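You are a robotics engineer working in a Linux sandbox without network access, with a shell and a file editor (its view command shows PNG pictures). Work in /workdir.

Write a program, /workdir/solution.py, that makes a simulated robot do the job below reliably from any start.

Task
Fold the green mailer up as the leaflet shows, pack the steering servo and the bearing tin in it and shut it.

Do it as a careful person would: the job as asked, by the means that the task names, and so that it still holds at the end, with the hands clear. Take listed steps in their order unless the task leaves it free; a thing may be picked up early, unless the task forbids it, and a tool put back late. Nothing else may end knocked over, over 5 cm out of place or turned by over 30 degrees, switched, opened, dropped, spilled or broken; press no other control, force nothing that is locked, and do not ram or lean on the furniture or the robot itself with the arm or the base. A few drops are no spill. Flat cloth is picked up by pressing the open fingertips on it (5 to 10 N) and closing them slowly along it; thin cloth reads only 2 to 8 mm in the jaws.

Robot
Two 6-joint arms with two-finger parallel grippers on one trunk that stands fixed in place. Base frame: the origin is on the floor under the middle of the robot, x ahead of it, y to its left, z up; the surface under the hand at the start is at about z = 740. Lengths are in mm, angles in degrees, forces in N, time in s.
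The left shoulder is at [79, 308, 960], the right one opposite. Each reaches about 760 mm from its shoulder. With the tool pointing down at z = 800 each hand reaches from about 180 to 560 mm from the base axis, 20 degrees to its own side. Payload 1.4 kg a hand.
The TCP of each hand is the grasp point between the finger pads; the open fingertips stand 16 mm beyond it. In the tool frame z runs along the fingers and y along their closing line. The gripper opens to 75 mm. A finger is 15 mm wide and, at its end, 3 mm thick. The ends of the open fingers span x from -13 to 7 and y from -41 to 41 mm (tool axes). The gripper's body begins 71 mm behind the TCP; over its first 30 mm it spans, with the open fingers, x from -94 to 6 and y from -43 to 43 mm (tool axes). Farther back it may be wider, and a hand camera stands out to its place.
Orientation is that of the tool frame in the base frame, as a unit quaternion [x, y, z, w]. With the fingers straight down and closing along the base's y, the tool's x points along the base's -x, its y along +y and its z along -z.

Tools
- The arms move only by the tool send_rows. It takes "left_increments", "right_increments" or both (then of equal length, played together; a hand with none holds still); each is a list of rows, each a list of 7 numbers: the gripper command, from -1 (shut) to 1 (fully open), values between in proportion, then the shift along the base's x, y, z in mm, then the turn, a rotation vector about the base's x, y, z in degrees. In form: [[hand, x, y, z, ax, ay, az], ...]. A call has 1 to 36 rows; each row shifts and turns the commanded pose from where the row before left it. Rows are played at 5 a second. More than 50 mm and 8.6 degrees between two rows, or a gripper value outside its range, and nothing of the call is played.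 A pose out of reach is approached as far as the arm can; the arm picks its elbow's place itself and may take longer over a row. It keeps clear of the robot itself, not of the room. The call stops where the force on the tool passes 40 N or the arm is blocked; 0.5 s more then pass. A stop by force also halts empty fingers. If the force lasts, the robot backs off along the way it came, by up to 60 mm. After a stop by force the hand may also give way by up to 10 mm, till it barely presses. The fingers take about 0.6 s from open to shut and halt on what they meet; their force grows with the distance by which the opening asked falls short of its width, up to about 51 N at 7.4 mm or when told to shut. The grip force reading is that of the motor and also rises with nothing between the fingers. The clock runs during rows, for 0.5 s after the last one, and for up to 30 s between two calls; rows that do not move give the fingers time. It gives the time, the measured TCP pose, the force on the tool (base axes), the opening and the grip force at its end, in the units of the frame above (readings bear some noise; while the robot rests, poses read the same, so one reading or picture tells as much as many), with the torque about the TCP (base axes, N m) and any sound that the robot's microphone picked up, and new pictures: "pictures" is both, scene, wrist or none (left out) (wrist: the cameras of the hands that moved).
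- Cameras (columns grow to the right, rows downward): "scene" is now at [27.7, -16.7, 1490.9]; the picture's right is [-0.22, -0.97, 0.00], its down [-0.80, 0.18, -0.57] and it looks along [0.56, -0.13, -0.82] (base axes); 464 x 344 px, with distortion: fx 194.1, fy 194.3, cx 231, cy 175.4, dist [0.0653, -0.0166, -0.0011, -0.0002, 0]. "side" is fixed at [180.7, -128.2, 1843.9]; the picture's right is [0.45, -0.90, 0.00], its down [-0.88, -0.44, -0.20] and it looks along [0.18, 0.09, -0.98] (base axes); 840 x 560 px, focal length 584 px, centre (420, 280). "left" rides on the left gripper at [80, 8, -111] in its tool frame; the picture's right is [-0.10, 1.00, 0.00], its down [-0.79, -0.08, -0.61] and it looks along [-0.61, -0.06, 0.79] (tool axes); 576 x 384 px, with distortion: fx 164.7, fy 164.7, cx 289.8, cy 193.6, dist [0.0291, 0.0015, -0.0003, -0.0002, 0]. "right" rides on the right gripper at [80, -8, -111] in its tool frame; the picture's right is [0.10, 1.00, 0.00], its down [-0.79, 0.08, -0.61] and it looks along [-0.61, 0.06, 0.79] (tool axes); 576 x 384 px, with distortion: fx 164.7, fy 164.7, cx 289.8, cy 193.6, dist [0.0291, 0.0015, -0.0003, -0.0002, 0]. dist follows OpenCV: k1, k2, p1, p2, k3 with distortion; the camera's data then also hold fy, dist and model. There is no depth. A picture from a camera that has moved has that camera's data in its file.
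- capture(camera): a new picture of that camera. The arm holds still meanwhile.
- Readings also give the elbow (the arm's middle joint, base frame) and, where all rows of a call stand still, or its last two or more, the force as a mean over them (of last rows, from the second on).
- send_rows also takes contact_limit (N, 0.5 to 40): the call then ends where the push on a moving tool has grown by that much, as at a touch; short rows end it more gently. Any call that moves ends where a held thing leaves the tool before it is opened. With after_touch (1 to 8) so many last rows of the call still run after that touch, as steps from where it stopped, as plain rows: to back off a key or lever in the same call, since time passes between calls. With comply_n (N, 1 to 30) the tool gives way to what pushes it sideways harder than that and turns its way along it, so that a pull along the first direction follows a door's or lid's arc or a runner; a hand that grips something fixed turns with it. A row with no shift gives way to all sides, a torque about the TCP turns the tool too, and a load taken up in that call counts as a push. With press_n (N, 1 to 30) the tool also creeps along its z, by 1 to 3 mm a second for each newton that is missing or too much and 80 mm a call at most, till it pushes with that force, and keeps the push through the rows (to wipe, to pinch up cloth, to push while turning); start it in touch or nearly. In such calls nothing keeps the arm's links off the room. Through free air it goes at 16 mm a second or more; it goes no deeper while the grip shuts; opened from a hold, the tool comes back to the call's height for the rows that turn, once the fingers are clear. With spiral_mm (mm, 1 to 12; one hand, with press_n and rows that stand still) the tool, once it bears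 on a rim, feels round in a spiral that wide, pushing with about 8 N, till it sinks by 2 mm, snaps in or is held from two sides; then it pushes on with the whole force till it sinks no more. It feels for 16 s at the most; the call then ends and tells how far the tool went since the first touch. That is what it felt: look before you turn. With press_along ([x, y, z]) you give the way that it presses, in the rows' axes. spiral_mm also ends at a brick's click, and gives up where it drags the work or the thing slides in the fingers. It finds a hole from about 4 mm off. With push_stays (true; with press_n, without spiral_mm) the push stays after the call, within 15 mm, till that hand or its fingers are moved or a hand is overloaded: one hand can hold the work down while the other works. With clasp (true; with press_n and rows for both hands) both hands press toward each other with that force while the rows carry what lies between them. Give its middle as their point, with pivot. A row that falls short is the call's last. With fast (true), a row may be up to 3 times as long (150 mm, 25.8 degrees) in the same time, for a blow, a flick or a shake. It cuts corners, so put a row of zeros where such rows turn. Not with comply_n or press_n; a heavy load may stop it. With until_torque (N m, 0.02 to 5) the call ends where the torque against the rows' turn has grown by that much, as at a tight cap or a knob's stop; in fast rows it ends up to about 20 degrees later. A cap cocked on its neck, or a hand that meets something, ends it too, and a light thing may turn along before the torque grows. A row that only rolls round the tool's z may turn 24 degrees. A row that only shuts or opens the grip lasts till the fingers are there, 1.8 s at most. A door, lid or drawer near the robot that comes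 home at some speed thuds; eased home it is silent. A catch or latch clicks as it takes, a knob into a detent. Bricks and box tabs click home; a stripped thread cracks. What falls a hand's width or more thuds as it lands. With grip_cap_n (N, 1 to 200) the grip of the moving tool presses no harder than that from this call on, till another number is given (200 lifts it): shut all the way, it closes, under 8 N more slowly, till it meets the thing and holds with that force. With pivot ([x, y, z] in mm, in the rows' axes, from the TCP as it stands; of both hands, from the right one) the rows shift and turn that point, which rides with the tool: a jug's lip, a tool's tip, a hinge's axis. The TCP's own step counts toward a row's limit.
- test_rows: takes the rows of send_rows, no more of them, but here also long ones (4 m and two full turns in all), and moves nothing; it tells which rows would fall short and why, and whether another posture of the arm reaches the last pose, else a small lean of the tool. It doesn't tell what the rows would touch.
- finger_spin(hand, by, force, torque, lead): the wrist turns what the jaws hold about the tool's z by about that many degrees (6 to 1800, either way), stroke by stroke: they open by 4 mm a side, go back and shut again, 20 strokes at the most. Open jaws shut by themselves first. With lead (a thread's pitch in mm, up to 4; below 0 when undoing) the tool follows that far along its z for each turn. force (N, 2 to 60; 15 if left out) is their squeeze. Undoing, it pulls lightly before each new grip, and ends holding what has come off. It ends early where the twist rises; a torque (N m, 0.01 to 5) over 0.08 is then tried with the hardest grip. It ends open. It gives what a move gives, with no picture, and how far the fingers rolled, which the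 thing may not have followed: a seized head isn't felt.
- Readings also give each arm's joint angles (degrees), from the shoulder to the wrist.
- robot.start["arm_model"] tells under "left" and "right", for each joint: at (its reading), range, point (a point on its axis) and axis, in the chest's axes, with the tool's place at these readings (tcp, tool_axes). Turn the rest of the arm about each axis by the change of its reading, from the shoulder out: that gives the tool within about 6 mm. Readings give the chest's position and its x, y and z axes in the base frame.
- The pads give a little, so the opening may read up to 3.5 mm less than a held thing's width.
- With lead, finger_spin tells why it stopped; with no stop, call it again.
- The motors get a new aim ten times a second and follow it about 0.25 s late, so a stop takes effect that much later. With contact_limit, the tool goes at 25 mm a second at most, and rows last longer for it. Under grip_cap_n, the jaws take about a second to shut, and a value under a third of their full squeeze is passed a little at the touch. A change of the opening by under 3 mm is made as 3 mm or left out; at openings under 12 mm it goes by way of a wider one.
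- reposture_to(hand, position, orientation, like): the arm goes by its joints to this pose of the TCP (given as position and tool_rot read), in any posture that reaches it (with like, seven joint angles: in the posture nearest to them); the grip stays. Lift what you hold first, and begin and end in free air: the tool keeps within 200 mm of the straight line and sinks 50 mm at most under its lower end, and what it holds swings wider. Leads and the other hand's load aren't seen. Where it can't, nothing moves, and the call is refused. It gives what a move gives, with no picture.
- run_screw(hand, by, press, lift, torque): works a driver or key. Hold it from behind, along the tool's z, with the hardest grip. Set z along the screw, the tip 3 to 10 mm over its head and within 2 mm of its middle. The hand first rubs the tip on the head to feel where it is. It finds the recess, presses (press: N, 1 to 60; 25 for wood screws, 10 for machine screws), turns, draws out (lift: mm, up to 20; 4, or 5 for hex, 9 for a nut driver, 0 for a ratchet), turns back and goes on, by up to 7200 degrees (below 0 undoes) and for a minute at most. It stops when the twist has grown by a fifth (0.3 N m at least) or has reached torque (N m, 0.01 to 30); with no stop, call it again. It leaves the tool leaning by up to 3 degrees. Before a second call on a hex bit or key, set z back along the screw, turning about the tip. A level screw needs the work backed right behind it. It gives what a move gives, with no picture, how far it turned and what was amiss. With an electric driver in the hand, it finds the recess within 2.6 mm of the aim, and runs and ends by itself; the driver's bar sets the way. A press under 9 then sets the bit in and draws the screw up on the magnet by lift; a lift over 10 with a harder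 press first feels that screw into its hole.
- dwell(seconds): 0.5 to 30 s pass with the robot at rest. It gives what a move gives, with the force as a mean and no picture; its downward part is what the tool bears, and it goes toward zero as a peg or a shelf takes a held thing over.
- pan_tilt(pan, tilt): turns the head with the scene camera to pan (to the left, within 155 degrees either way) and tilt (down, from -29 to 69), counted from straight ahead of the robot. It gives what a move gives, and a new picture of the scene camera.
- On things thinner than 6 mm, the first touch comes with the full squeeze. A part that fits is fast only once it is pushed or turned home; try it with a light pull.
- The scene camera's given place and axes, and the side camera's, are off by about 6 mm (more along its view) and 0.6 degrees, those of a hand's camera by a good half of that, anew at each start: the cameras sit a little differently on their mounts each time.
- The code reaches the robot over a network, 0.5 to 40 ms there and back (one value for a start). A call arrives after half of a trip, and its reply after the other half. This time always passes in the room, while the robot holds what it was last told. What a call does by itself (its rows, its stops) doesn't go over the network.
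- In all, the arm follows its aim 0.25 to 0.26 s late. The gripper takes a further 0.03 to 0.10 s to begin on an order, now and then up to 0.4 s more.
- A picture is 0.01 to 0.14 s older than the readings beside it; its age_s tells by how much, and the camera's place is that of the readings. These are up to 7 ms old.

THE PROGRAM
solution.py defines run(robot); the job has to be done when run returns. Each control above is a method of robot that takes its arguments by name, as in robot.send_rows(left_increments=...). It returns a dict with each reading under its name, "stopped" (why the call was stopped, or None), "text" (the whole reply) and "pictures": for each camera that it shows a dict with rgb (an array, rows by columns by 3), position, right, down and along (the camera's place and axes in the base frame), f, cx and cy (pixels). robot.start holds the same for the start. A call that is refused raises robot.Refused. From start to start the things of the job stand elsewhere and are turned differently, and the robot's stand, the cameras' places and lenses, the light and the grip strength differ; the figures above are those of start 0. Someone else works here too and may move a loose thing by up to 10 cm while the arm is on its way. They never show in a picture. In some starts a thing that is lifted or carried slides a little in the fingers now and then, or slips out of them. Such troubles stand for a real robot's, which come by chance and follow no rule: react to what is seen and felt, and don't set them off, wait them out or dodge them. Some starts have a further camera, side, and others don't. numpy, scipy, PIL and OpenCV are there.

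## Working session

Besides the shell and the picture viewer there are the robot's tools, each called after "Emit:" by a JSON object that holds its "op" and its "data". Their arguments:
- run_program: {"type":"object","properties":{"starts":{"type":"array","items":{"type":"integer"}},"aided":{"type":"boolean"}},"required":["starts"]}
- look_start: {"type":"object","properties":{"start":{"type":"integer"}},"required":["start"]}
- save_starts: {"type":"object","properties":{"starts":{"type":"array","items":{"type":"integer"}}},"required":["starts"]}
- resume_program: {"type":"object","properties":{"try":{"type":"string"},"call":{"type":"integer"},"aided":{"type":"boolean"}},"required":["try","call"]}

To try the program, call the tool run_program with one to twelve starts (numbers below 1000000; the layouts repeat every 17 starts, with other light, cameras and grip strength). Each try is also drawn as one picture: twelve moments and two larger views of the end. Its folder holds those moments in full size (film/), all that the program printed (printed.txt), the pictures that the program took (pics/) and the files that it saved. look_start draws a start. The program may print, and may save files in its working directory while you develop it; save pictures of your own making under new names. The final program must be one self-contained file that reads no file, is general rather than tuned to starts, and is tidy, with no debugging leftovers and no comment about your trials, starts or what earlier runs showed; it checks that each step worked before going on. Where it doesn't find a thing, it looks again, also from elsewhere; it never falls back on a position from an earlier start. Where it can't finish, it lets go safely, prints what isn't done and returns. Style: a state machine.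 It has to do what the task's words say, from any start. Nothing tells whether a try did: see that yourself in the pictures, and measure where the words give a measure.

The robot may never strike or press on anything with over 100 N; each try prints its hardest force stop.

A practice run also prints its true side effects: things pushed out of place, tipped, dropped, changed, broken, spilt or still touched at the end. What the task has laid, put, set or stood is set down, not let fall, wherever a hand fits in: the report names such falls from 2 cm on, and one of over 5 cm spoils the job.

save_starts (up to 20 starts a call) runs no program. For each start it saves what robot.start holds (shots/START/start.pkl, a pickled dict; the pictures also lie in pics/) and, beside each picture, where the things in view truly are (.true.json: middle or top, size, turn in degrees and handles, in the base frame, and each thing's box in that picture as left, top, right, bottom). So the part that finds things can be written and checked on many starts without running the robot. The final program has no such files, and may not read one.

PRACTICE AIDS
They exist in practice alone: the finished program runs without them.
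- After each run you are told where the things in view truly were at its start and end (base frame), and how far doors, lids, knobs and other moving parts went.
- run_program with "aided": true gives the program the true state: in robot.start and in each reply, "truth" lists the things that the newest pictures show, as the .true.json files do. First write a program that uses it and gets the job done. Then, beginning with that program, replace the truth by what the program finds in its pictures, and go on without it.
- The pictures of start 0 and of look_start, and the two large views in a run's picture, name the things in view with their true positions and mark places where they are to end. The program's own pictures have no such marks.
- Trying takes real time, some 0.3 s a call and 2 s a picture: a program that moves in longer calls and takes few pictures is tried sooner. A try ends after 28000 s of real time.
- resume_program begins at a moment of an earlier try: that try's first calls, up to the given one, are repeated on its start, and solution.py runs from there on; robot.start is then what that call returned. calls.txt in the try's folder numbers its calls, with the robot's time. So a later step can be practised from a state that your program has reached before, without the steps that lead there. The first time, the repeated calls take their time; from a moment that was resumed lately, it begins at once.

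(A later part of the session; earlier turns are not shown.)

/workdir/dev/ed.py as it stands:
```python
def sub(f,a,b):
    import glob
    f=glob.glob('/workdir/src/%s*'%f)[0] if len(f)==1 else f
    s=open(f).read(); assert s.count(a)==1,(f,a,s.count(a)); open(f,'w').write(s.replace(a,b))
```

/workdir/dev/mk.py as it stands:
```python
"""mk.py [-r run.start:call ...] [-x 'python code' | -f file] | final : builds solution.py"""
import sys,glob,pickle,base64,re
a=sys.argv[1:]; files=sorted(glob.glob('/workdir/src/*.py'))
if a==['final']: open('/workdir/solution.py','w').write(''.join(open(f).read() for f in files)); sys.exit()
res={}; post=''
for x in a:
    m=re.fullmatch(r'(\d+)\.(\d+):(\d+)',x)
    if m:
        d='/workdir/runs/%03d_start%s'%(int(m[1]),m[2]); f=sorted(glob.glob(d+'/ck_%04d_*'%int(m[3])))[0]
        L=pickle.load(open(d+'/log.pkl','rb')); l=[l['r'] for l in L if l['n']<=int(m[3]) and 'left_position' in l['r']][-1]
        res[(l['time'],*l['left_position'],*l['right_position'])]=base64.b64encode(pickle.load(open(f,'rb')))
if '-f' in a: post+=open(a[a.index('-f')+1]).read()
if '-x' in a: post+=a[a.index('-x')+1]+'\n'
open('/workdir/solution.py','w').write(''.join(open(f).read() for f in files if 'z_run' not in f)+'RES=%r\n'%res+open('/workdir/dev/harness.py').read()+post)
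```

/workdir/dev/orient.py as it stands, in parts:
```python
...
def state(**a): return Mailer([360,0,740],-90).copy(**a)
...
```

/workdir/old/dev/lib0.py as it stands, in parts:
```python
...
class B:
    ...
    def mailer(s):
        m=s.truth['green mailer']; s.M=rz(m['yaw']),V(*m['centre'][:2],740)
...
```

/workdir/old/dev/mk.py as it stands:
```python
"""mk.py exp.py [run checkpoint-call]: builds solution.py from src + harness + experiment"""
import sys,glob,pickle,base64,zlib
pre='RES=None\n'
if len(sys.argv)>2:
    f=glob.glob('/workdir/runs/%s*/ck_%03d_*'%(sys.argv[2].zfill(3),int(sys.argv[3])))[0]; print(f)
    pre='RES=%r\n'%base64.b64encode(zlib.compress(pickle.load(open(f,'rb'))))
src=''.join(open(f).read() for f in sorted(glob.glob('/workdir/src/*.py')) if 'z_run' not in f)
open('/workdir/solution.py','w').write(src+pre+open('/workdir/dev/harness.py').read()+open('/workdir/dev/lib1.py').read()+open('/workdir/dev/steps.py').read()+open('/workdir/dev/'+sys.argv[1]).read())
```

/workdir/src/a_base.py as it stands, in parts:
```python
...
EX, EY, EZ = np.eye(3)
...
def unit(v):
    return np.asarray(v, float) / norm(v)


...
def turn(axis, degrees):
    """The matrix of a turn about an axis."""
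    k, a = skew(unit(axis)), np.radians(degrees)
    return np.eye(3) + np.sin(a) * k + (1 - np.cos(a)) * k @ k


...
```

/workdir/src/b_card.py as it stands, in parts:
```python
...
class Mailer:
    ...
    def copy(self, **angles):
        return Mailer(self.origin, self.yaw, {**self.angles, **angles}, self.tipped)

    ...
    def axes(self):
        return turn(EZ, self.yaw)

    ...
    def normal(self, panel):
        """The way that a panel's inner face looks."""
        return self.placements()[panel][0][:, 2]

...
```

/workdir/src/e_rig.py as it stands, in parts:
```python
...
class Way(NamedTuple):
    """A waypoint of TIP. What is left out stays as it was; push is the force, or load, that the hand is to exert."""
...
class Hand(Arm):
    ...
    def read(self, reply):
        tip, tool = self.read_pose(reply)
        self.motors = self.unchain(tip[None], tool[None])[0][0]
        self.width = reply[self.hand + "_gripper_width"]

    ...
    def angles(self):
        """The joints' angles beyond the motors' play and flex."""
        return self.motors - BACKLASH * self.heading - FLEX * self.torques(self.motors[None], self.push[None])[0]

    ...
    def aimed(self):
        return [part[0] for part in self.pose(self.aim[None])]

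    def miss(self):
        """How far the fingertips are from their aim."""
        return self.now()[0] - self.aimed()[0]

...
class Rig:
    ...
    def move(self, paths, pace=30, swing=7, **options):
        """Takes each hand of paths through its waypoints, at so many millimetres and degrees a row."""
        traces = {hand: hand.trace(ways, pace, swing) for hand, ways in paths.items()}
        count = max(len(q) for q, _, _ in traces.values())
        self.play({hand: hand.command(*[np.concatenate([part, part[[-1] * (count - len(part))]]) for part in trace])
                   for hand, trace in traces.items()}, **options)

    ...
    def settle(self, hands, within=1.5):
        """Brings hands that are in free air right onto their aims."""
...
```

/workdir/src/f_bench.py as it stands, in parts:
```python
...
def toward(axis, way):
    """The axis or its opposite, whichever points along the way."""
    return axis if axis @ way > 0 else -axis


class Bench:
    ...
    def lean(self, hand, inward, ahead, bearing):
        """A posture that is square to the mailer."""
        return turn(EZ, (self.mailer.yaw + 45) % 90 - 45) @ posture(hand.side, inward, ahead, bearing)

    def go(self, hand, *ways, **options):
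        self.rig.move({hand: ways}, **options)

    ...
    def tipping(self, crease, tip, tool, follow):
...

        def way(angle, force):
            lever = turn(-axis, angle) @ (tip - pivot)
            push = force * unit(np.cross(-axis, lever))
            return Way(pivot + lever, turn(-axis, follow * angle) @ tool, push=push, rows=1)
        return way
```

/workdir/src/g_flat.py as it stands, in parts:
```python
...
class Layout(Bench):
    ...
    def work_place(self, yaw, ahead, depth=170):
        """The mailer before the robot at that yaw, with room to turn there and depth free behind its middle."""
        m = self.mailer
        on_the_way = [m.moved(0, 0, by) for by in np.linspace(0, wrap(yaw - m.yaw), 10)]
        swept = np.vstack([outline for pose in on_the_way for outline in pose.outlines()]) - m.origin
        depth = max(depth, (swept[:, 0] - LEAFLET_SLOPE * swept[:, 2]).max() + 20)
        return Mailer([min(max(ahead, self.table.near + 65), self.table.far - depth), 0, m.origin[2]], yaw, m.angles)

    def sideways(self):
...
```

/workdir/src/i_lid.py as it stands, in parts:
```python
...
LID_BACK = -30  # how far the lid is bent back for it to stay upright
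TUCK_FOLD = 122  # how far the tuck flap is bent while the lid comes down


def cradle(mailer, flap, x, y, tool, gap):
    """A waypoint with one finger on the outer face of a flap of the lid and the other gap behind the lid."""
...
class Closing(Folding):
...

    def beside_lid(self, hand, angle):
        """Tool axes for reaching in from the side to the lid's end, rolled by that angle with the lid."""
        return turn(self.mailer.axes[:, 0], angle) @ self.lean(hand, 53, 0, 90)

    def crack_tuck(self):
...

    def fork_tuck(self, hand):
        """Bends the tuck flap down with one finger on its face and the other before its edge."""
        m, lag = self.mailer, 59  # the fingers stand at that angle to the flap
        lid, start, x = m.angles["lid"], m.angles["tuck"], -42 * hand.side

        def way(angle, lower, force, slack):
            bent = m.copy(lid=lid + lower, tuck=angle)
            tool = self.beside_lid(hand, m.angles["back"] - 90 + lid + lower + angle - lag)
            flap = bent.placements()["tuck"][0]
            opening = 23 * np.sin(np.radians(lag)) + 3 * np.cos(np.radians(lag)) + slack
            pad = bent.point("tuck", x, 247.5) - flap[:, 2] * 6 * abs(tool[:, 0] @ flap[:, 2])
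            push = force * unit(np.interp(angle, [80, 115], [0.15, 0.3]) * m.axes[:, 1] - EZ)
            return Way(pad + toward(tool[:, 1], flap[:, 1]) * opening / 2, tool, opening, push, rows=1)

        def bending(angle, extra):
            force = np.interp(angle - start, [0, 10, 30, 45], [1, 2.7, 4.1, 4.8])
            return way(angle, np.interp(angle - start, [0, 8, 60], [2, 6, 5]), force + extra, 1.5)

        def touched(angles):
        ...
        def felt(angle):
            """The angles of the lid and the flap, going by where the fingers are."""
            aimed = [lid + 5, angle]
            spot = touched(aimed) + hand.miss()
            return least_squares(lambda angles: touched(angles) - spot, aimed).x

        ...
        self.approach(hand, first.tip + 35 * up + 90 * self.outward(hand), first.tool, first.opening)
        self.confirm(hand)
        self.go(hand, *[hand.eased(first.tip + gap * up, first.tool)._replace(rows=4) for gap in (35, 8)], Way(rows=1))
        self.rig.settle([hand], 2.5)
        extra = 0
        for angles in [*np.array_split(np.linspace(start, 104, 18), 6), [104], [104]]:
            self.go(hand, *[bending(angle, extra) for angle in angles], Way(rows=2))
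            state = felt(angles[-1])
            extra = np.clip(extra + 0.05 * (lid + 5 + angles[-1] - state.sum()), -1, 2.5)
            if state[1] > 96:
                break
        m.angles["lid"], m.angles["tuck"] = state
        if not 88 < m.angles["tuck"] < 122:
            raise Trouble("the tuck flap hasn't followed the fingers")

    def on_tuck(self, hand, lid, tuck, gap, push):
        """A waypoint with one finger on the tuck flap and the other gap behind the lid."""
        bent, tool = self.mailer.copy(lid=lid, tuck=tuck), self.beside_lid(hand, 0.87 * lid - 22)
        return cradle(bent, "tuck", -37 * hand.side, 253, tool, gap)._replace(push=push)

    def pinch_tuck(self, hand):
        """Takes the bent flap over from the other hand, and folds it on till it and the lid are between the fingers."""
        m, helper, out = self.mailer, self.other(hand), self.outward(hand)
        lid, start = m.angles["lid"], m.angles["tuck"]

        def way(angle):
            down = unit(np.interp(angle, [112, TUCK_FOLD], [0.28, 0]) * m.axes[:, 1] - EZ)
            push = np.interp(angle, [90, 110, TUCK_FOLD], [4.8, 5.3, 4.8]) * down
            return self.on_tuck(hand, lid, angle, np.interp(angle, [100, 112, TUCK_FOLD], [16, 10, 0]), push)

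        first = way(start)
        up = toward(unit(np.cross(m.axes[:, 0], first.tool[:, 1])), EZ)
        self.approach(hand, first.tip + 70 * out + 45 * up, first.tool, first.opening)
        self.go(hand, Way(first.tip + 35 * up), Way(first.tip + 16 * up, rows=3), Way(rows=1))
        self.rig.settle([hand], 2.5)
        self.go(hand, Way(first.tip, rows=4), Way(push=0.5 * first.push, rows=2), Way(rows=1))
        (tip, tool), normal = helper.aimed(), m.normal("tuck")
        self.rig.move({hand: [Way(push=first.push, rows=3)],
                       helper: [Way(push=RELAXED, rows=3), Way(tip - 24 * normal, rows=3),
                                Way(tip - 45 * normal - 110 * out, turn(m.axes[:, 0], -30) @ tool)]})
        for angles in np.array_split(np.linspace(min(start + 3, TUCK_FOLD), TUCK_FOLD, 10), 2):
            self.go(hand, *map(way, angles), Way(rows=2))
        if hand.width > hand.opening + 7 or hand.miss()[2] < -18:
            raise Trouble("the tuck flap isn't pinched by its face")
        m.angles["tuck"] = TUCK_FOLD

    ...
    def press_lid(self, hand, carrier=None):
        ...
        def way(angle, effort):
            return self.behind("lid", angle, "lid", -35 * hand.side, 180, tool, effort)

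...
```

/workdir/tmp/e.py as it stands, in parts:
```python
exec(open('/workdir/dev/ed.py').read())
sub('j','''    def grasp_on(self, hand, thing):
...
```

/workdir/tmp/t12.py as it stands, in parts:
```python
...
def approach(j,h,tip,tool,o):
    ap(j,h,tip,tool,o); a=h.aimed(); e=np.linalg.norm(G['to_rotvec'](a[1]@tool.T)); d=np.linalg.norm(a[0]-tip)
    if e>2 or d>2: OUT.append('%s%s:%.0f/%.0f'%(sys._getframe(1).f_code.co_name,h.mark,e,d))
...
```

```bash
cd /workdir && python3 - <<'EOF'
exec(open('/workdir/dev/ed.py').read())
sub('i','''TUCK_FOLD = 122  # how far the tuck flap is bent while the lid comes down
''','''TUCK_FOLD = 122  # how far the tuck flap is bent while the lid comes down
LID_GIVE = 8  # how far the lid leans forward under a push on the flap; any less, and the box tips over backward
WRIST_SPRING = 0.13  # N for each mm that the tips of leaning fingers are off their aim
''')
sub('i','''    def beside_lid(self, hand, angle):
        """Tool axes for reaching in from the side to the lid's end, rolled by that angle with the lid."""
        return turn(self.mailer.axes[:, 0], angle) @ self.lean(hand, 53, 0, 90)
''','''    def beside_lid(self, hand, angle, inward=53):
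        """Tool axes for reaching in from the side to the lid's end, rolled by that angle with the lid."""
        return turn(self.mailer.axes[:, 0], angle) @ self.lean(hand, inward, 0, 90)
''')
sub('i','''    def fork_tuck(self, hand):''','''    def bearing_down(self, force):
        """A push on the tuck flap."""
        return force * unit(0.15 * self.mailer.axes[:, 1] - EZ)

    def fork_tuck(self, hand):''')
sub('i','''        lid, start, x = m.angles["lid"], m.angles["tuck"], -42 * hand.side
''','''        lid, start, x = m.angles["lid"], m.angles["tuck"], -44 * hand.side
        firmness = np.interp(start, [45, 70], [1, 0.5])  # a flap that has been folded right in once is soft
''')
sub('i','''            push = force * unit(np.interp(angle, [80, 115], [0.15, 0.3]) * m.axes[:, 1] - EZ)
            return Way(pad + toward(tool[:, 1], flap[:, 1]) * opening / 2, tool, opening, push, rows=1)
''','''            tip = pad + toward(tool[:, 1], flap[:, 1]) * opening / 2
            return Way(tip, tool, opening, self.bearing_down(force), rows=1)
''')
sub('i','''            force = np.interp(angle - start, [0, 10, 30, 45], [1, 2.7, 4.1, 4.8])
            return way(angle, np.interp(angle - start, [0, 8, 60], [2, 6, 5]), force + extra, 1.5)
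''','''            force = firmness * np.interp(angle - start, [0, 10, 30, 45], [1, 2.7, 4.1, 4.6])
            return way(angle, np.interp(angle - start, [0, 8, 20], [2, 6, LID_GIVE]), max(force + extra, 0.3), 1.5)
''')
sub('i','''            aimed = [lid + 5, angle]''','''            aimed = [lid + LID_GIVE, angle]''')
sub('i','''            extra = np.clip(extra + 0.05 * (lid + 5 + angles[-1] - state.sum()), -1, 2.5)''','''            extra = np.clip(extra + 0.05 * (lid + LID_GIVE + angles[-1] - state.sum()), -1.5, 2.7)''')
sub('i','''self.beside_lid(hand, 0.87 * lid - 22)
        return cradle(bent, "tuck", -37 * hand.side, 253, tool, gap)._replace(push=push)''','''self.beside_lid(hand, 0.87 * lid - 22, 48)
        return cradle(bent, "tuck", -29 * hand.side, 253, tool, gap)._replace(push=push)''')
sub('i','''        def way(angle):
            down = unit(np.interp(angle, [112, TUCK_FOLD], [0.28, 0]) * m.axes[:, 1] - EZ)
            push = np.interp(angle, [90, 110, TUCK_FOLD], [4.8, 5.3, 4.8]) * down
            return self.on_tuck(hand, lid, angle, np.interp(angle, [100, 112, TUCK_FOLD], [16, 10, 0]), push)

        first = way(start)
        up = toward(unit(np.cross(m.axes[:, 0], first.tool[:, 1])), EZ)
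        self.approach(hand, first.tip + 70 * out + 45 * up, first.tool, first.opening)
        self.go(hand, Way(first.tip + 35 * up), Way(first.tip + 16 * up, rows=3), Way(rows=1))
        self.rig.settle([hand], 2.5)
        self.go(hand, Way(first.tip, rows=4), Way(push=0.5 * first.push, rows=2), Way(rows=1))
        (tip, tool), normal = helper.aimed(), m.normal("tuck")
        self.rig.move({hand: [Way(push=first.push, rows=3)],''','''        def way(angle, force):
            gap = np.interp(angle, [100, 112, TUCK_FOLD], [16, 10, 0])
            return self.on_tuck(hand, lid, angle, gap, self.bearing_down(force))

        first = way(start, 0)
        up = toward(unit(np.cross(m.axes[:, 0], first.tool[:, 1])), EZ)
        self.approach(hand, first.tip + 78 * out + 45 * up, first.tool, first.opening)
        self.go(hand, Way(first.tip + 35 * up), Way(first.tip + 16 * up, rows=3), Way(rows=1))
        self.rig.settle([hand], 2.5)
        force = np.clip(0.88 * (WRIST_SPRING * helper.miss()[2] - helper.push[2]), 1, 5)  # what the flap pushes back
        self.go(hand, Way(first.tip, rows=4), Way(push=self.bearing_down(force / 2), rows=2), Way(rows=1))
        (tip, tool), normal = helper.aimed(), m.normal("tuck")
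        self.rig.move({hand: [Way(push=self.bearing_down(force), rows=3)],''')
sub('i','''        for angles in np.array_split(np.linspace(min(start + 3, TUCK_FOLD), TUCK_FOLD, 10), 2):
            self.go(hand, *map(way, angles), Way(rows=2))
''','''        for angles in np.array_split(np.linspace(min(start + 3, TUCK_FOLD), TUCK_FOLD, 9), 3):
            force = np.clip(force + WRIST_SPRING * (hand.miss()[2] + 1), 0.5, 6)
            self.go(hand, *[way(angle, force) for angle in angles], Way(rows=2))
''')
sub('i','''        m = self.mailer

        def way(lid):
            cracking = np.interp(lid, [3, 15, 25], [0, 1, 0]) * m.copy(lid=lid).normal("lid")
            return self.on_tuck(hand, lid, TUCK_FOLD, 0, cracking - np.interp(lid, [18, 35, 55], [5.3, 3, 2]) * EZ)
''','''        m, most = self.mailer, np.clip(1 - hand.push[2], 2, 5.3)  # much more than the flap bears would sink the fingers

        def way(lid):
            cracking = np.interp(lid, [3, 15, 25], [0, 1, 0]) * m.copy(lid=lid).normal("lid")
            down = min(np.interp(lid, [18, 35, 55], [5.3, 3, 2]), most)
            return self.on_tuck(hand, lid, TUCK_FOLD, 0, cracking - down * EZ)
''')
sub('i','''"lid", -35 * hand.side, 180, tool, effort)''','''"lid", -41 * hand.side, 180, tool, effort)''')
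EOF
cat > tmp/x.py <<'EOF'
TRACE=('pinch_tuck','lower_lid','fork_tuck')
def patch(job): job.rig.balances={c:np.ones(3) for c in('scene','left','right')}
STOP=lambda job: job.state[0] in('recover','inspect')
_rep=rep
def rep(job,tag,*hands): _rep(job,tag[:5]+' P%.1f o%.0f'%(-hands[0].push[2],hands[0].opening),*hands)
EOF
python3 dev/mk.py 114.5008:478 114.5008:544 114.5008:584 114.5008:644 -f tmp/x.py; awk 'length>120' src/*.py
```

```text
(no output)
```

Emit:
{"op": "resume_program", "data": {"try": "114_start5008", "call": 478, "aided": true}}

```text
start 5008: the program ran to its end; ended at 1116 s after 41 calls; force stops 0; side effects: none; picture: runs/121_start5008/film.png
truly, at the start (base frame, mm): green mailer middle [473.0, -131.0, 741.0], turned -64.0 degrees; steering servo middle [536.0, 174.0, 750.0], turned -95.0 degrees; green mailer inside top [477.0, -129.0, 743.0], turned -64.0 degrees; bearing tin middle [562.0, -459.0, 748.0], turned -107.0 degrees; green mailer right front ear middle [449.0, -267.0, 741.0], turned to -0.0 degrees (shut 90.0, open 0.0); green mailer left inner wall middle [391.0, 36.0, 741.0], turned to 0.0 degrees (shut 90.0, open 0.0); green mailer right inner wall middle [555.0, -297.0, 741.0], turned to 0.0 degrees (shut 90.0, open 0.0)
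truly, at the end (base frame, mm): green mailer middle [392.0, -4.0, 741.0], turned -98.0 degrees; steering servo middle [399.0, 29.0, 753.0], turned 1.0 degrees; green mailer inside top [396.0, -4.0, 743.0], turned -98.0 degrees; bearing tin middle [388.0, -32.0, 751.0], turned -115.0 degrees; green mailer right wall top middle [380.0, -91.0, 801.0], turned to 81.8 degrees (shut 90.0, open 0.0); green mailer left wall top middle [404.0, 83.0, 801.0], turned to 83.8 degrees (shut 90.0, open 0.0); green mailer right lid wing middle [382.0, -81.0, 777.0], turned to 93.9 degrees (shut 90.0, open 0.0); green mailer right outer wall middle [380.0, -94.0, 771.0], turned to 89.6 degrees (shut 90.0, open 0.0); green mailer right inner wall middle [381.0, -87.0, 772.0], turned to 97.5 degrees (shut 90.0, open 0.0); green mailer left outer wall middle [404.0, 87.0, 771.0], turned to 89.6 degrees (shut 90.0, open 0.0); green mailer left inner wall middle [403.0, 80.0, 772.0], turned to 95.5 degrees (shut 90.0, open 0.0); green mailer left lid wing middle [403.0, 74.0, 777.0], turned to 93.3 degrees (shut 90.0, open 0.0); green mailer lid middle [392.0, -4.0, 798.0], turned to 91.3 degrees (shut 90.0, open 0.0); green mailer back wall middle [445.0, -11.0, 771.0], turned to 91.2 degrees (shut 90.0, open 0.0); green mailer tuck flap middle [341.0, 3.0, 770.0], turned to 88.3 degrees (shut 90.0, open 0.0); green mailer front wall middle [338.0, 4.0, 771.0], turned to 89.2 degrees (shut 90.0, open 0.0)
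truly, parts that move: green mailer right front ear turns from 90 (shut) to 0 (open) degrees: -0 at the start, -0 to -0 on the way, -0 at the end; green mailer left inner wall turns from 90 (shut) to 0 (open) degrees: 0 at the start, 0 to 95.5 on the way, 95.5 at the end; green mailer right inner wall turns from 90 (shut) to 0 (open) degrees: 0 at the start, 0 to 97.5 on the way, 97.5 at the end; green mailer right lid wing turns from 90 (shut) to 0 (open) degrees: 93.9 at the start, 93.9 to 93.9 on the way, 93.9 at the end; green mailer left lid wing turns from 90 (shut) to 0 (open) degrees: 93.5 at the start, 93.3 to 93.5 on the way, 93.3 at the end; green mailer left wall top turns from 90 (shut) to 0 (open) degrees: 83.7 at the start, 83.7 to 83.8 on the way, 83.8 at the end; green mailer left outer wall turns from 90 (shut) to 0 (open) degrees: 89.6 at the start, 89.6 to 89.6 on the way, 89.6 at the end; green mailer left front ear turns from 90 (shut) to 0 (open) degrees: 89.5 at the start, 89.5 to 89.5 on the way, 89.5 at the end
519 END inspect
```

```bash
cd /workdir && cat runs/121_*/log.txt | cut -c1-200
```

```text
478 shut
      482 fork_ P-0.0 o30  R(45,26,198) e(1,1,-5) r(-0,-0,0) F(-1,7,-0) w31 (391,-6) -90 t0
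      486 fork_ P2.3 o23  R(45,7,187) e(1,-1,0) r(-0,0,-0) F(1,5,3) w23 lid=6 tuck=52 (391,-6) -90 t0
      488 fork_ P3.4 o23  R(46,-1,178) e(1,-1,-0) r(-1,0,-0) F(1,2,3) w23 lid=8 tuck=64 (391,-6) -90 t0
      490 fork_ P4.1 o23  R(45,-3,170) e(1,-1,-1) r(-1,-0,-0) F(1,1,4) w23 tuck=74 (391,-6) -90 t0
      492 fork_ P4.4 o23  R(45,-3,161) e(1,-0,-1) r(-0,-0,-0) F(2,2,5) w23 tuck=87 (391,-5) -90 t0
      494 fork_ P4.4 o23  R(45,-1,151) e(1,1,-3) r(-0,-0,-0) F(2,-1,7) w23 tuck=104 (391,-5) -90 t0
      497 pinch P-0.0 o60  L(-27,35,171) e(2,0,5) r(0,-0,0) F(1,2,2) w60 (392,-5) -90 t0
      501 pinch P1.7 o60  L(-32,29,146) e(-2,-2,-5) r(-0,0,-0) F(-1,-2,1) w60 tuck=106 (392,-5) -90 t0
      504 pinch P2.8 o55  L(-32,27,139) e(-3,-4,-7) r(-1,0,0) F(1,1,4) w54 tuck=113 (392,-6) -90 t0
      506 pinch P2.1 o49  L(-31,26,139) e(-2,-3,-3) r(-2,0,0) F(-2,1,4) w49 tuck=115 (392,-6) -90 t0
      508 pinch P1.8 o38  L(-32,27,135) e(-3,0,-4) r(-1,0,1) F(-0,6,3) w38 tuck=127 (391,-6) -90 t0
      510 lower P2.8 o39  L(-31,5,123) e(-2,1,-1) r(-0,0,0) F(-0,4,3) w38 back=91 lid=26 (391,-6) -90 t0
      512 lower P2.0 o40  L(-31,-16,99) e(-2,1,2) r(0,-0,0) F(0,3,2) w39 lid=49 (391,-6) -90 t0
      514 lower P2.0 o41  L(-29,-24,75) e(0,-1,-3) r(-0,0,-0) F(-0,1,4) w40 lid=69 tuck=122 (393,-8) -90 t0
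519 END inspect
```

Emit:
{"op": "resume_program", "data": {"try": "114_start5008", "call": 544, "aided": true}}

```text
start 5008: the program ran to its end; ended at 1256 s after 43 calls; force stops 0; side effects: none; picture: runs/122_start5008/film.png
truly, at the start (base frame, mm): green mailer middle [473.0, -131.0, 741.0], turned -64.0 degrees; steering servo middle [536.0, 174.0, 750.0], turned -95.0 degrees; green mailer inside top [477.0, -129.0, 743.0], turned -64.0 degrees; bearing tin middle [562.0, -459.0, 748.0], turned -107.0 degrees; green mailer right front ear middle [449.0, -267.0, 741.0], turned to -0.0 degrees (shut 90.0, open 0.0); green mailer left inner wall middle [391.0, 36.0, 741.0], turned to 0.0 degrees (shut 90.0, open 0.0); green mailer right inner wall middle [555.0, -297.0, 741.0], turned to 0.0 degrees (shut 90.0, open 0.0)
truly, at the end (base frame, mm): green mailer middle [396.0, 7.0, 741.0], turned -101.0 degrees; steering servo middle [412.0, 41.0, 753.0], turned -5.0 degrees; green mailer inside top [400.0, 6.0, 743.0], turned -101.0 degrees; bearing tin middle [394.0, -23.0, 751.0], turned -120.0 degrees; green mailer right wall top middle [379.0, -79.0, 801.0], turned to 81.6 degrees (shut 90.0, open 0.0); green mailer left wall top middle [413.0, 93.0, 800.0], turned to 93.5 degrees (shut 90.0, open 0.0); green mailer left outer wall middle [414.0, 96.0, 771.0], turned to 89.5 degrees (shut 90.0, open 0.0); green mailer left lid wing middle [412.0, 84.0, 777.0], turned to 93.2 degrees (shut 90.0, open 0.0); green mailer left inner wall middle [412.0, 89.0, 771.0], turned to 85.8 degrees (shut 90.0, open 0.0); green mailer right outer wall middle [378.0, -82.0, 771.0], turned to 89.6 degrees (shut 90.0, open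 0.0); green mailer right lid wing middle [382.0, -70.0, 777.0], turned to 93.6 degrees (shut 90.0, open 0.0); green mailer right inner wall middle [380.0, -75.0, 773.0], turned to 97.6 degrees (shut 90.0, open 0.0); green mailer lid middle [396.0, 7.0, 798.0], turned to 91.3 degrees (shut 90.0, open 0.0); green mailer front wall middle [343.0, 18.0, 771.0], turned to 89.2 degrees (shut 90.0, open 0.0); green mailer tuck flap middle [346.0, 17.0, 770.0], turned to 88.3 degrees (shut 90.0, open 0.0); green mailer back wall middle [448.0, -3.0, 771.0], turned to 91.2 degrees (shut 90.0, open 0.0)
truly, parts that move: green mailer right front ear turns from 90 (shut) to 0 (open) degrees: -0 at the start, -0 to -0 on the way, -0 at the end; green mailer left inner wall turns from 90 (shut) to 0 (open) degrees: 0 at the start, 0 to 95.5 on the way, 85.8 at the end; green mailer right inner wall turns from 90 (shut) to 0 (open) degrees: 0 at the start, 0 to 97.6 on the way, 97.6 at the end; green mailer right lid wing turns from 90 (shut) to 0 (open) degrees: 93.9 at the start, 93.6 to 93.9 on the way, 93.6 at the end; green mailer left lid wing turns from 90 (shut) to 0 (open) degrees: 93.5 at the start, 75.2 to 145.2 on the way, 93.2 at the end; green mailer left wall top turns from 90 (shut) to 0 (open) degrees: 83.7 at the start, 83.7 to 96 on the way, 93.5 at the end; green mailer left outer wall turns from 90 (shut) to 0 (open) degrees: 89.6 at the start, 89.4 to 89.6 on the way, 89.5 at the end; green mailer left front ear turns from 90 (shut) to 0 (open) degrees: 89.5 at the start, 89.4 to 89.5 on the way, 89.5 at the end
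587 END inspect
```

```bash
cd /workdir && cat runs/122_*/log.txt | cut -c1-200
```

```text
544 shut
      548 fork_ P-0.0 o30  R(42,-10,178) e(-2,-4,0) r(-0,-0,1) F(-1,-1,2) w29 (398,-6) -92 t0
      552 fork_ P0.8 o23  R(47,-11,161) e(3,-2,-3) r(-1,-1,-1) F(-2,4,-0) w23 lid=12 tuck=85 (398,-6) -91 t0
      554 fork_ P1.1 o23  R(47,-15,153) e(3,-3,-4) r(-1,-1,-0) F(-1,3,1) w23 tuck=93 (398,-6) -91 t0
      556 fork_ P1.0 o23  R(46,-15,146) e(2,-2,-6) r(-1,-1,-0) F(2,0,4) w23 tuck=100 (398,-6) -91 t0
      558 fork_ P0.8 o23  R(45,-15,143) e(1,-2,-4) r(-1,-1,0) F(1,1,4) w23 (398,-6) -91 t0
      561 pinch P-0.0 o60  L(-29,18,166) e(0,0,3) r(0,-0,-0) F(-1,-0,2) w61 (398,-6) -91 t0
      565 pinch P0.5 o60  L(-28,17,147) e(1,1,-0) r(-0,-0,0) F(-1,0,3) w61 (398,-6) -91 t0
      568 pinch P1.0 o57  L(-28,16,141) e(1,-2,-0) r(-1,0,0) F(-1,-0,4) w58 tuck=106 (398,-6) -91 t0
      570 pinch P1.1 o50  L(-28,16,138) e(1,-1,1) r(-1,0,0) F(-1,1,3) w50 lid=13 tuck=111 (398,-6) -92 t0
      572 pinch P1.4 o39  L(-28,17,134) e(1,2,1) r(-0,0,0) F(-0,2,4) w38 lid=16 tuck=124 (397,-5) -91 t0
      574 lower P2.4 o39  L(-28,5,124) e(1,2,-0) r(0,-0,0) F(0,5,2) w38 lid=24 tuck=129 (396,-5) -91 t0
      576 lower P2.0 o40  L(-28,-14,103) e(1,3,6) r(1,-0,0) F(-0,2,2) w39 lid=43 tuck=130 (394,-5) -91 t0
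      578 lower P2.0 o41  L(-26,-21,80) e(3,1,2) r(0,-0,-0) F(-1,-1,6) w39 lid=61 (394,-5) -91 t0
      580 lower P3.5 o41  L(-26,-22,78) e(3,1,-0) r(1,0,-0) F(-1,-0,7) w39 lid=65 (394,-5) -91 t0
      582 lower P5.0 o41  L(-27,-23,76) e(2,-0,-2) r(0,-0,-1) F(1,-0,5) w40 lid=67 (394,-4) -91 t0
587 END inspect
```

```bash
cd /workdir && python3 dev/mk.py && cp -r src old/src_123
```

```text
(no output)
```

Emit:
{"op": "run_program", "data": {"starts": [5011,7060,7074,7067,7048,7076,7052,7031,7042,5004,5010,5012], "aided": true}}

```text
start 5011: the program ran to its end; ended at 1387 s after 624 calls; force stops 0; side effects: none; picture: runs/123_start5011/film.png
truly, at the start (base frame, mm): green mailer middle [279.0, 63.0, 741.0], turned -78.0 degrees; steering servo middle [380.0, 336.0, 750.0], turned -76.0 degrees; green mailer inside top [283.0, 64.0, 743.0], turned -78.0 degrees; bearing tin middle [379.0, -311.0, 748.0], turned -120.0 degrees; green mailer right outer wall middle [304.0, -54.0, 741.0], turned to -0.0 degrees (shut 90.0, open 0.0); green mailer right wall top middle [310.0, -87.0, 741.0], turned to 0.0 degrees (shut 90.0, open 0.0); green mailer right front ear middle [221.0, -62.0, 741.0], turned to -0.0 degrees (shut 90.0, open 0.0); green mailer right inner wall middle [317.0, -118.0, 741.0], turned to 0.0 degrees (shut 90.0, open 0.0); green mailer right back ear middle [382.0, -28.0, 741.0], turned to 0.0 degrees (shut 90.0, open 0.0); green mailer front wall middle [197.0, 46.0, 741.0], turned to 0.0 degrees (shut 90.0, open 0.0); green mailer back wall middle [361.0, 81.0, 741.0], turned to -0.0 degrees (shut 90.0, open 0.0); green mailer right lid wing middle [462.0, -1.0, 741.0], turned to 0.0 degrees (shut 90.0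, open 0.0); green mailer lid middle [441.0, 97.0, 741.0], turned to -0.0 degrees (shut 90.0, open 0.0); green mailer left front ear middle [176.0, 155.0, 741.0], turned to -0.0 degrees (shut 90.0, open 0.0); green mailer left outer wall middle [254.0, 181.0, 741.0], turned to -0.0 degrees (shut 90.0, open 0.0); green mailer left back ear middle [336.0, 189.0, 741.0], turned to 0.0 degrees (shut 90.0, open 0.0)
truly, at the end (base frame, mm): green mailer middle [379.0, 7.0, 741.0], turned -101.0 degrees; steering servo middle [389.0, 38.0, 753.0], turned -2.0 degrees; green mailer inside top [383.0, 7.0, 743.0], turned -101.0 degrees; bearing tin middle [373.0, -23.0, 751.0], turned -138.0 degrees; green mailer left front ear middle [366.0, 99.0, 770.0], turned to 89.5 degrees (shut 90.0, open 0.0); green mailer right wall top middle [362.0, -79.0, 801.0], turned to 80.7 degrees (shut 90.0, open 0.0); green mailer left wall top middle [396.0, 93.0, 801.0], turned to 83.6 degrees (shut 90.0, open 0.0); green mailer right outer wall middle [361.0, -82.0, 771.0], turned to 89.6 degrees (shut 90.0, open 0.0); green mailer right front ear middle [332.0, -72.0, 770.0], turned to 89.5 degrees (shut 90.0, open 0.0); green mailer left outer wall middle [397.0, 97.0, 771.0], turned to 89.6 degrees (shut 90.0, open 0.0); orange phase lead middle [603.0, -409.0, 750.0]; blue phase lead middle [604.0, 467.0, 750.0]; green mailer right inner wall middle [363.0, -75.0, 773.0], turned to 98.5 degrees (shut 90.0, open 0.0); green mailer left inner wall middle [396.0, 90.0, 772.0], turned to 95.7 degrees (shut 90.0, open 0.0); green mailer right lid wing middle [364.0, -69.0, 777.0], turned to 93.6 degrees (shut 90.0, open 0.0); green mailer left lid wing middle [395.0, 83.0, 777.0],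 turned to 96.1 degrees (shut 90.0, open 0.0)
truly, parts that move: green mailer right outer wall turns from 90 (shut) to 0 (open) degrees: -0 at the start, -0.1 to 90.4 on the way, 89.6 at the end; green mailer right wall top turns from 90 (shut) to 0 (open) degrees: 0 at the start, 0 to 88.5 on the way, 80.7 at the end; green mailer right front ear turns from 90 (shut) to 0 (open) degrees: -0 at the start, -16.8 to 143.2 on the way, 89.5 at the end; green mailer right inner wall turns from 90 (shut) to 0 (open) degrees: 0 at the start, 0 to 112 on the way, 98.5 at the end; green mailer right back ear turns from 90 (shut) to 0 (open) degrees: 0 at the start, -11.1 to 139.8 on the way, 89.5 at the end; green mailer front wall turns from 90 (shut) to 0 (open) degrees: 0 at the start, 0 to 142.4 on the way, 89.3 at the end; green mailer back wall turns from 90 (shut) to 0 (open) degrees: -0 at the start, -0 to 91.3 on the way, 91.2 at the end; green mailer right lid wing turns from 90 (shut) to 0 (open) degrees: 0 at the start, 0 to 159 on the way, 93.6 at the end
624 END done

start 7060: the program ran to its end; ended at 1218 s after 558 calls; force stops 0; side effects: none; picture: runs/123_start7060/film.png
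truly, at the start (base frame, mm): green mailer middle [265.0, 93.0, 741.0], turned -96.0 degrees; steering servo middle [334.0, 384.0, 750.0], turned -64.0 degrees; green mailer inside top [269.0, 93.0, 743.0], turned -96.0 degrees; bearing tin middle [353.0, -258.0, 748.0], turned -113.0 degrees; green mailer right outer wall middle [252.0, -26.0, 741.0], turned to -0.0 degrees (shut 90.0, open 0.0); green mailer right wall top middle [249.0, -59.0, 741.0], turned to 0.0 degrees (shut 90.0, open 0.0); green mailer right back ear middle [335.0, -26.0, 741.0], turned to 0.0 degrees (shut 90.0, open 0.0); green mailer right inner wall middle [245.0, -91.0, 741.0], turned to 0.0 degrees (shut 90.0, open 0.0); green mailer right front ear middle [171.0, -9.0, 741.0], turned to -0.0 degrees (shut 90.0, open 0.0); green mailer left inner wall middle [284.0, 278.0, 741.0], turned to 0.0 degrees (shut 90.0, open 0.0); green mailer back wall middle [348.0, 85.0, 741.0], turned to -0.0 degrees (shut 90.0, open 0.0); green mailer left wall top middle [281.0, 246.0, 741.0], turned to 0.0 degrees (shut 90.0, open 0.0); green mailer right lid wing middle [419.0, -24.0, 741.0], turned to 0.0 degrees (shut 90.0, open 0.0); green mailer front wall middle [182.0, 102.0, 741.0], turned to 0.0 degrees (shut 90.0, open 0.0); green mailer left outer wall middle [277.0, 213.0, 741.0], turned to -0.0 degrees (shut 90.0, open 0.0); green mailer left back ear middle [358.0, 195.0, 741.0], turned to 0.0 degrees (shut 90.0, open 0.0)
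truly, at the end (base frame, mm): green mailer middle [397.0, 10.0, 741.0], turned -100.0 degrees; steering servo middle [412.0, 38.0, 753.0], turned -4.0 degrees; bearing tin middle [394.0, -20.0, 751.0], turned -170.0 degrees; green mailer left front ear middle [382.0, 102.0, 770.0], turned to 89.5 degrees (shut 90.0, open 0.0); green mailer left wall top middle [412.0, 97.0, 801.0], turned to 83.3 degrees (shut 90.0, open 0.0); green mailer right wall top middle [383.0, -76.0, 801.0], turned to 82.3 degrees (shut 90.0, open 0.0); orange phase lead middle [603.0, -409.0, 750.0]; blue phase lead middle [604.0, 467.0, 750.0]; green mailer left outer wall middle [413.0, 100.0, 771.0], turned to 89.6 degrees (shut 90.0, open 0.0); green mailer right front ear middle [353.0, -71.0, 770.0], turned to 89.5 degrees (shut 90.0, open 0.0); green mailer right outer wall middle [382.0, -80.0, 771.0], turned to 89.6 degrees (shut 90.0, open 0.0); green mailer left inner wall middle [411.0, 93.0, 772.0], turned to 95.9 degrees (shut 90.0, open 0.0); green mailer left lid wing middle [411.0, 86.0, 777.0], turned to 96.5 degrees (shut 90.0, open 0.0); green mailer right inner wall middle [383.0, -73.0, 772.0], turned to 96.9 degrees (shut 90.0, open 0.0); green mailer right lid wing middle [385.0, -67.0, 777.0], turned to 92.4 degrees (shut 90.0, open 0.0); yellow phase lead middle [603.0, 557.0, 750.0]
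truly, parts that move: green mailer right outer wall turns from 90 (shut) to 0 (open) degrees: -0 at the start, -0.5 to 90.4 on the way, 89.6 at the end; green mailer right wall top turns from 90 (shut) to 0 (open) degrees: 0 at the start, -2.5 to 89 on the way, 82.3 at the end; green mailer right back ear turns from 90 (shut) to 0 (open) degrees: 0 at the start, -10.7 to 139.5 on the way, 89.5 at the end; green mailer right inner wall turns from 90 (shut) to 0 (open) degrees: 0 at the start, -0.5 to 111.6 on the way, 96.9 at the end; green mailer right front ear turns from 90 (shut) to 0 (open) degrees: -0 at the start, -13.6 to 141.7 on the way, 89.5 at the end; green mailer left inner wall turns from 90 (shut) to 0 (open) degrees: 0 at the start, -0.1 to 110.7 on the way, 95.9 at the end; green mailer back wall turns from 90 (shut) to 0 (open) degrees: -0 at the start, -0.1 to 91.3 on the way, 91.1 at the end; green mailer left wall top turns from 90 (shut) to 0 (open) degrees: 0 at the start, -0.1 to 99.1 on the way, 83.3 at the end
558 END done

start 7074: the program ran to its end; ended at 1195 s after 546 calls; force stops 0; side effects: none; picture: runs/123_start7074/film.png
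truly, at the start (base frame, mm): green mailer middle [443.0, 142.0, 741.0], turned -102.0 degrees; steering servo middle [431.0, 402.0, 750.0], turned -120.0 degrees; green mailer inside top [447.0, 141.0, 743.0], turned -102.0 degrees; bearing tin middle [463.0, -230.0, 748.0], turned -66.0 degrees; green mailer right front ear middle [340.0, 50.0, 741.0], turned to -0.0 degrees (shut 90.0, open 0.0); green mailer right inner wall middle [405.0, -40.0, 741.0], turned to 0.0 degrees (shut 90.0, open 0.0); green mailer right wall top middle [411.0, -8.0, 741.0], turned to 0.0 degrees (shut 90.0, open 0.0); green mailer right outer wall middle [418.0, 24.0, 741.0], turned to -0.0 degrees (shut 90.0, open 0.0); green mailer front wall middle [361.0, 159.0, 741.0], turned to 0.0 degrees (shut 90.0, open 0.0); green mailer right back ear middle [500.0, 16.0, 741.0], turned to 0.0 degrees (shut 90.0, open 0.0); green mailer left front ear middle [385.0, 268.0, 741.0], turned to -0.0 degrees (shut 90.0, open 0.0); green mailer back wall middle [525.0, 125.0, 741.0], turned to -0.0 degrees (shut 90.0, open 0.0); green mailer left inner wall middle [481.0, 324.0, 741.0], turned to 0.0 degrees (shut 90.0, open 0.0); green mailer right lid wing middle [584.0, 9.0, 741.0], turned to 0.0 degrees (shut 90.0, open 0.0); green mailer left wall top middle [474.0, 292.0, 741.0], turned to 0.0 degrees (shut 90.0, open 0.0); green mailer left outer wall middle [467.0, 260.0, 741.0], turned to -0.0 degrees (shut 90.0, open 0.0)
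truly, at the end (base frame, mm): green mailer middle [385.0, 10.0, 741.0], turned -108.0 degrees; steering servo middle [400.0, 32.0, 753.0], turned 163.0 degrees; green mailer inside top [389.0, 9.0, 743.0], turned -108.0 degrees; bearing tin middle [383.0, -20.0, 751.0], turned -86.0 degrees; green mailer left front ear middle [383.0, 103.0, 770.0], turned to 89.5 degrees (shut 90.0, open 0.0); green mailer left wall top middle [412.0, 94.0, 801.0], turned to 83.6 degrees (shut 90.0, open 0.0); green mailer right wall top middle [358.0, -73.0, 801.0], turned to 83.0 degrees (shut 90.0, open 0.0); green mailer left outer wall middle [413.0, 97.0, 771.0], turned to 89.6 degrees (shut 90.0, open 0.0); green mailer right outer wall middle [357.0, -76.0, 771.0], turned to 89.6 degrees (shut 90.0, open 0.0); green mailer left inner wall middle [411.0, 90.0, 772.0], turned to 95.7 degrees (shut 90.0, open 0.0); green mailer left lid wing middle [410.0, 84.0, 777.0], turned to 93.8 degrees (shut 90.0, open 0.0); green mailer right front ear middle [329.0, -63.0, 770.0], turned to 89.5 degrees (shut 90.0, open 0.0); green mailer right back ear middle [386.0, -82.0, 769.0], turned to 89.5 degrees (shut 90.0, open 0.0); green mailer right inner wall middle [359.0, -69.0, 772.0], turned to 96.3 degrees (shut 90.0, open 0.0); green mailer right lid wing middle [362.0, -64.0, 777.0], turned to 94.2 degrees (shut 90.0, open 0.0)
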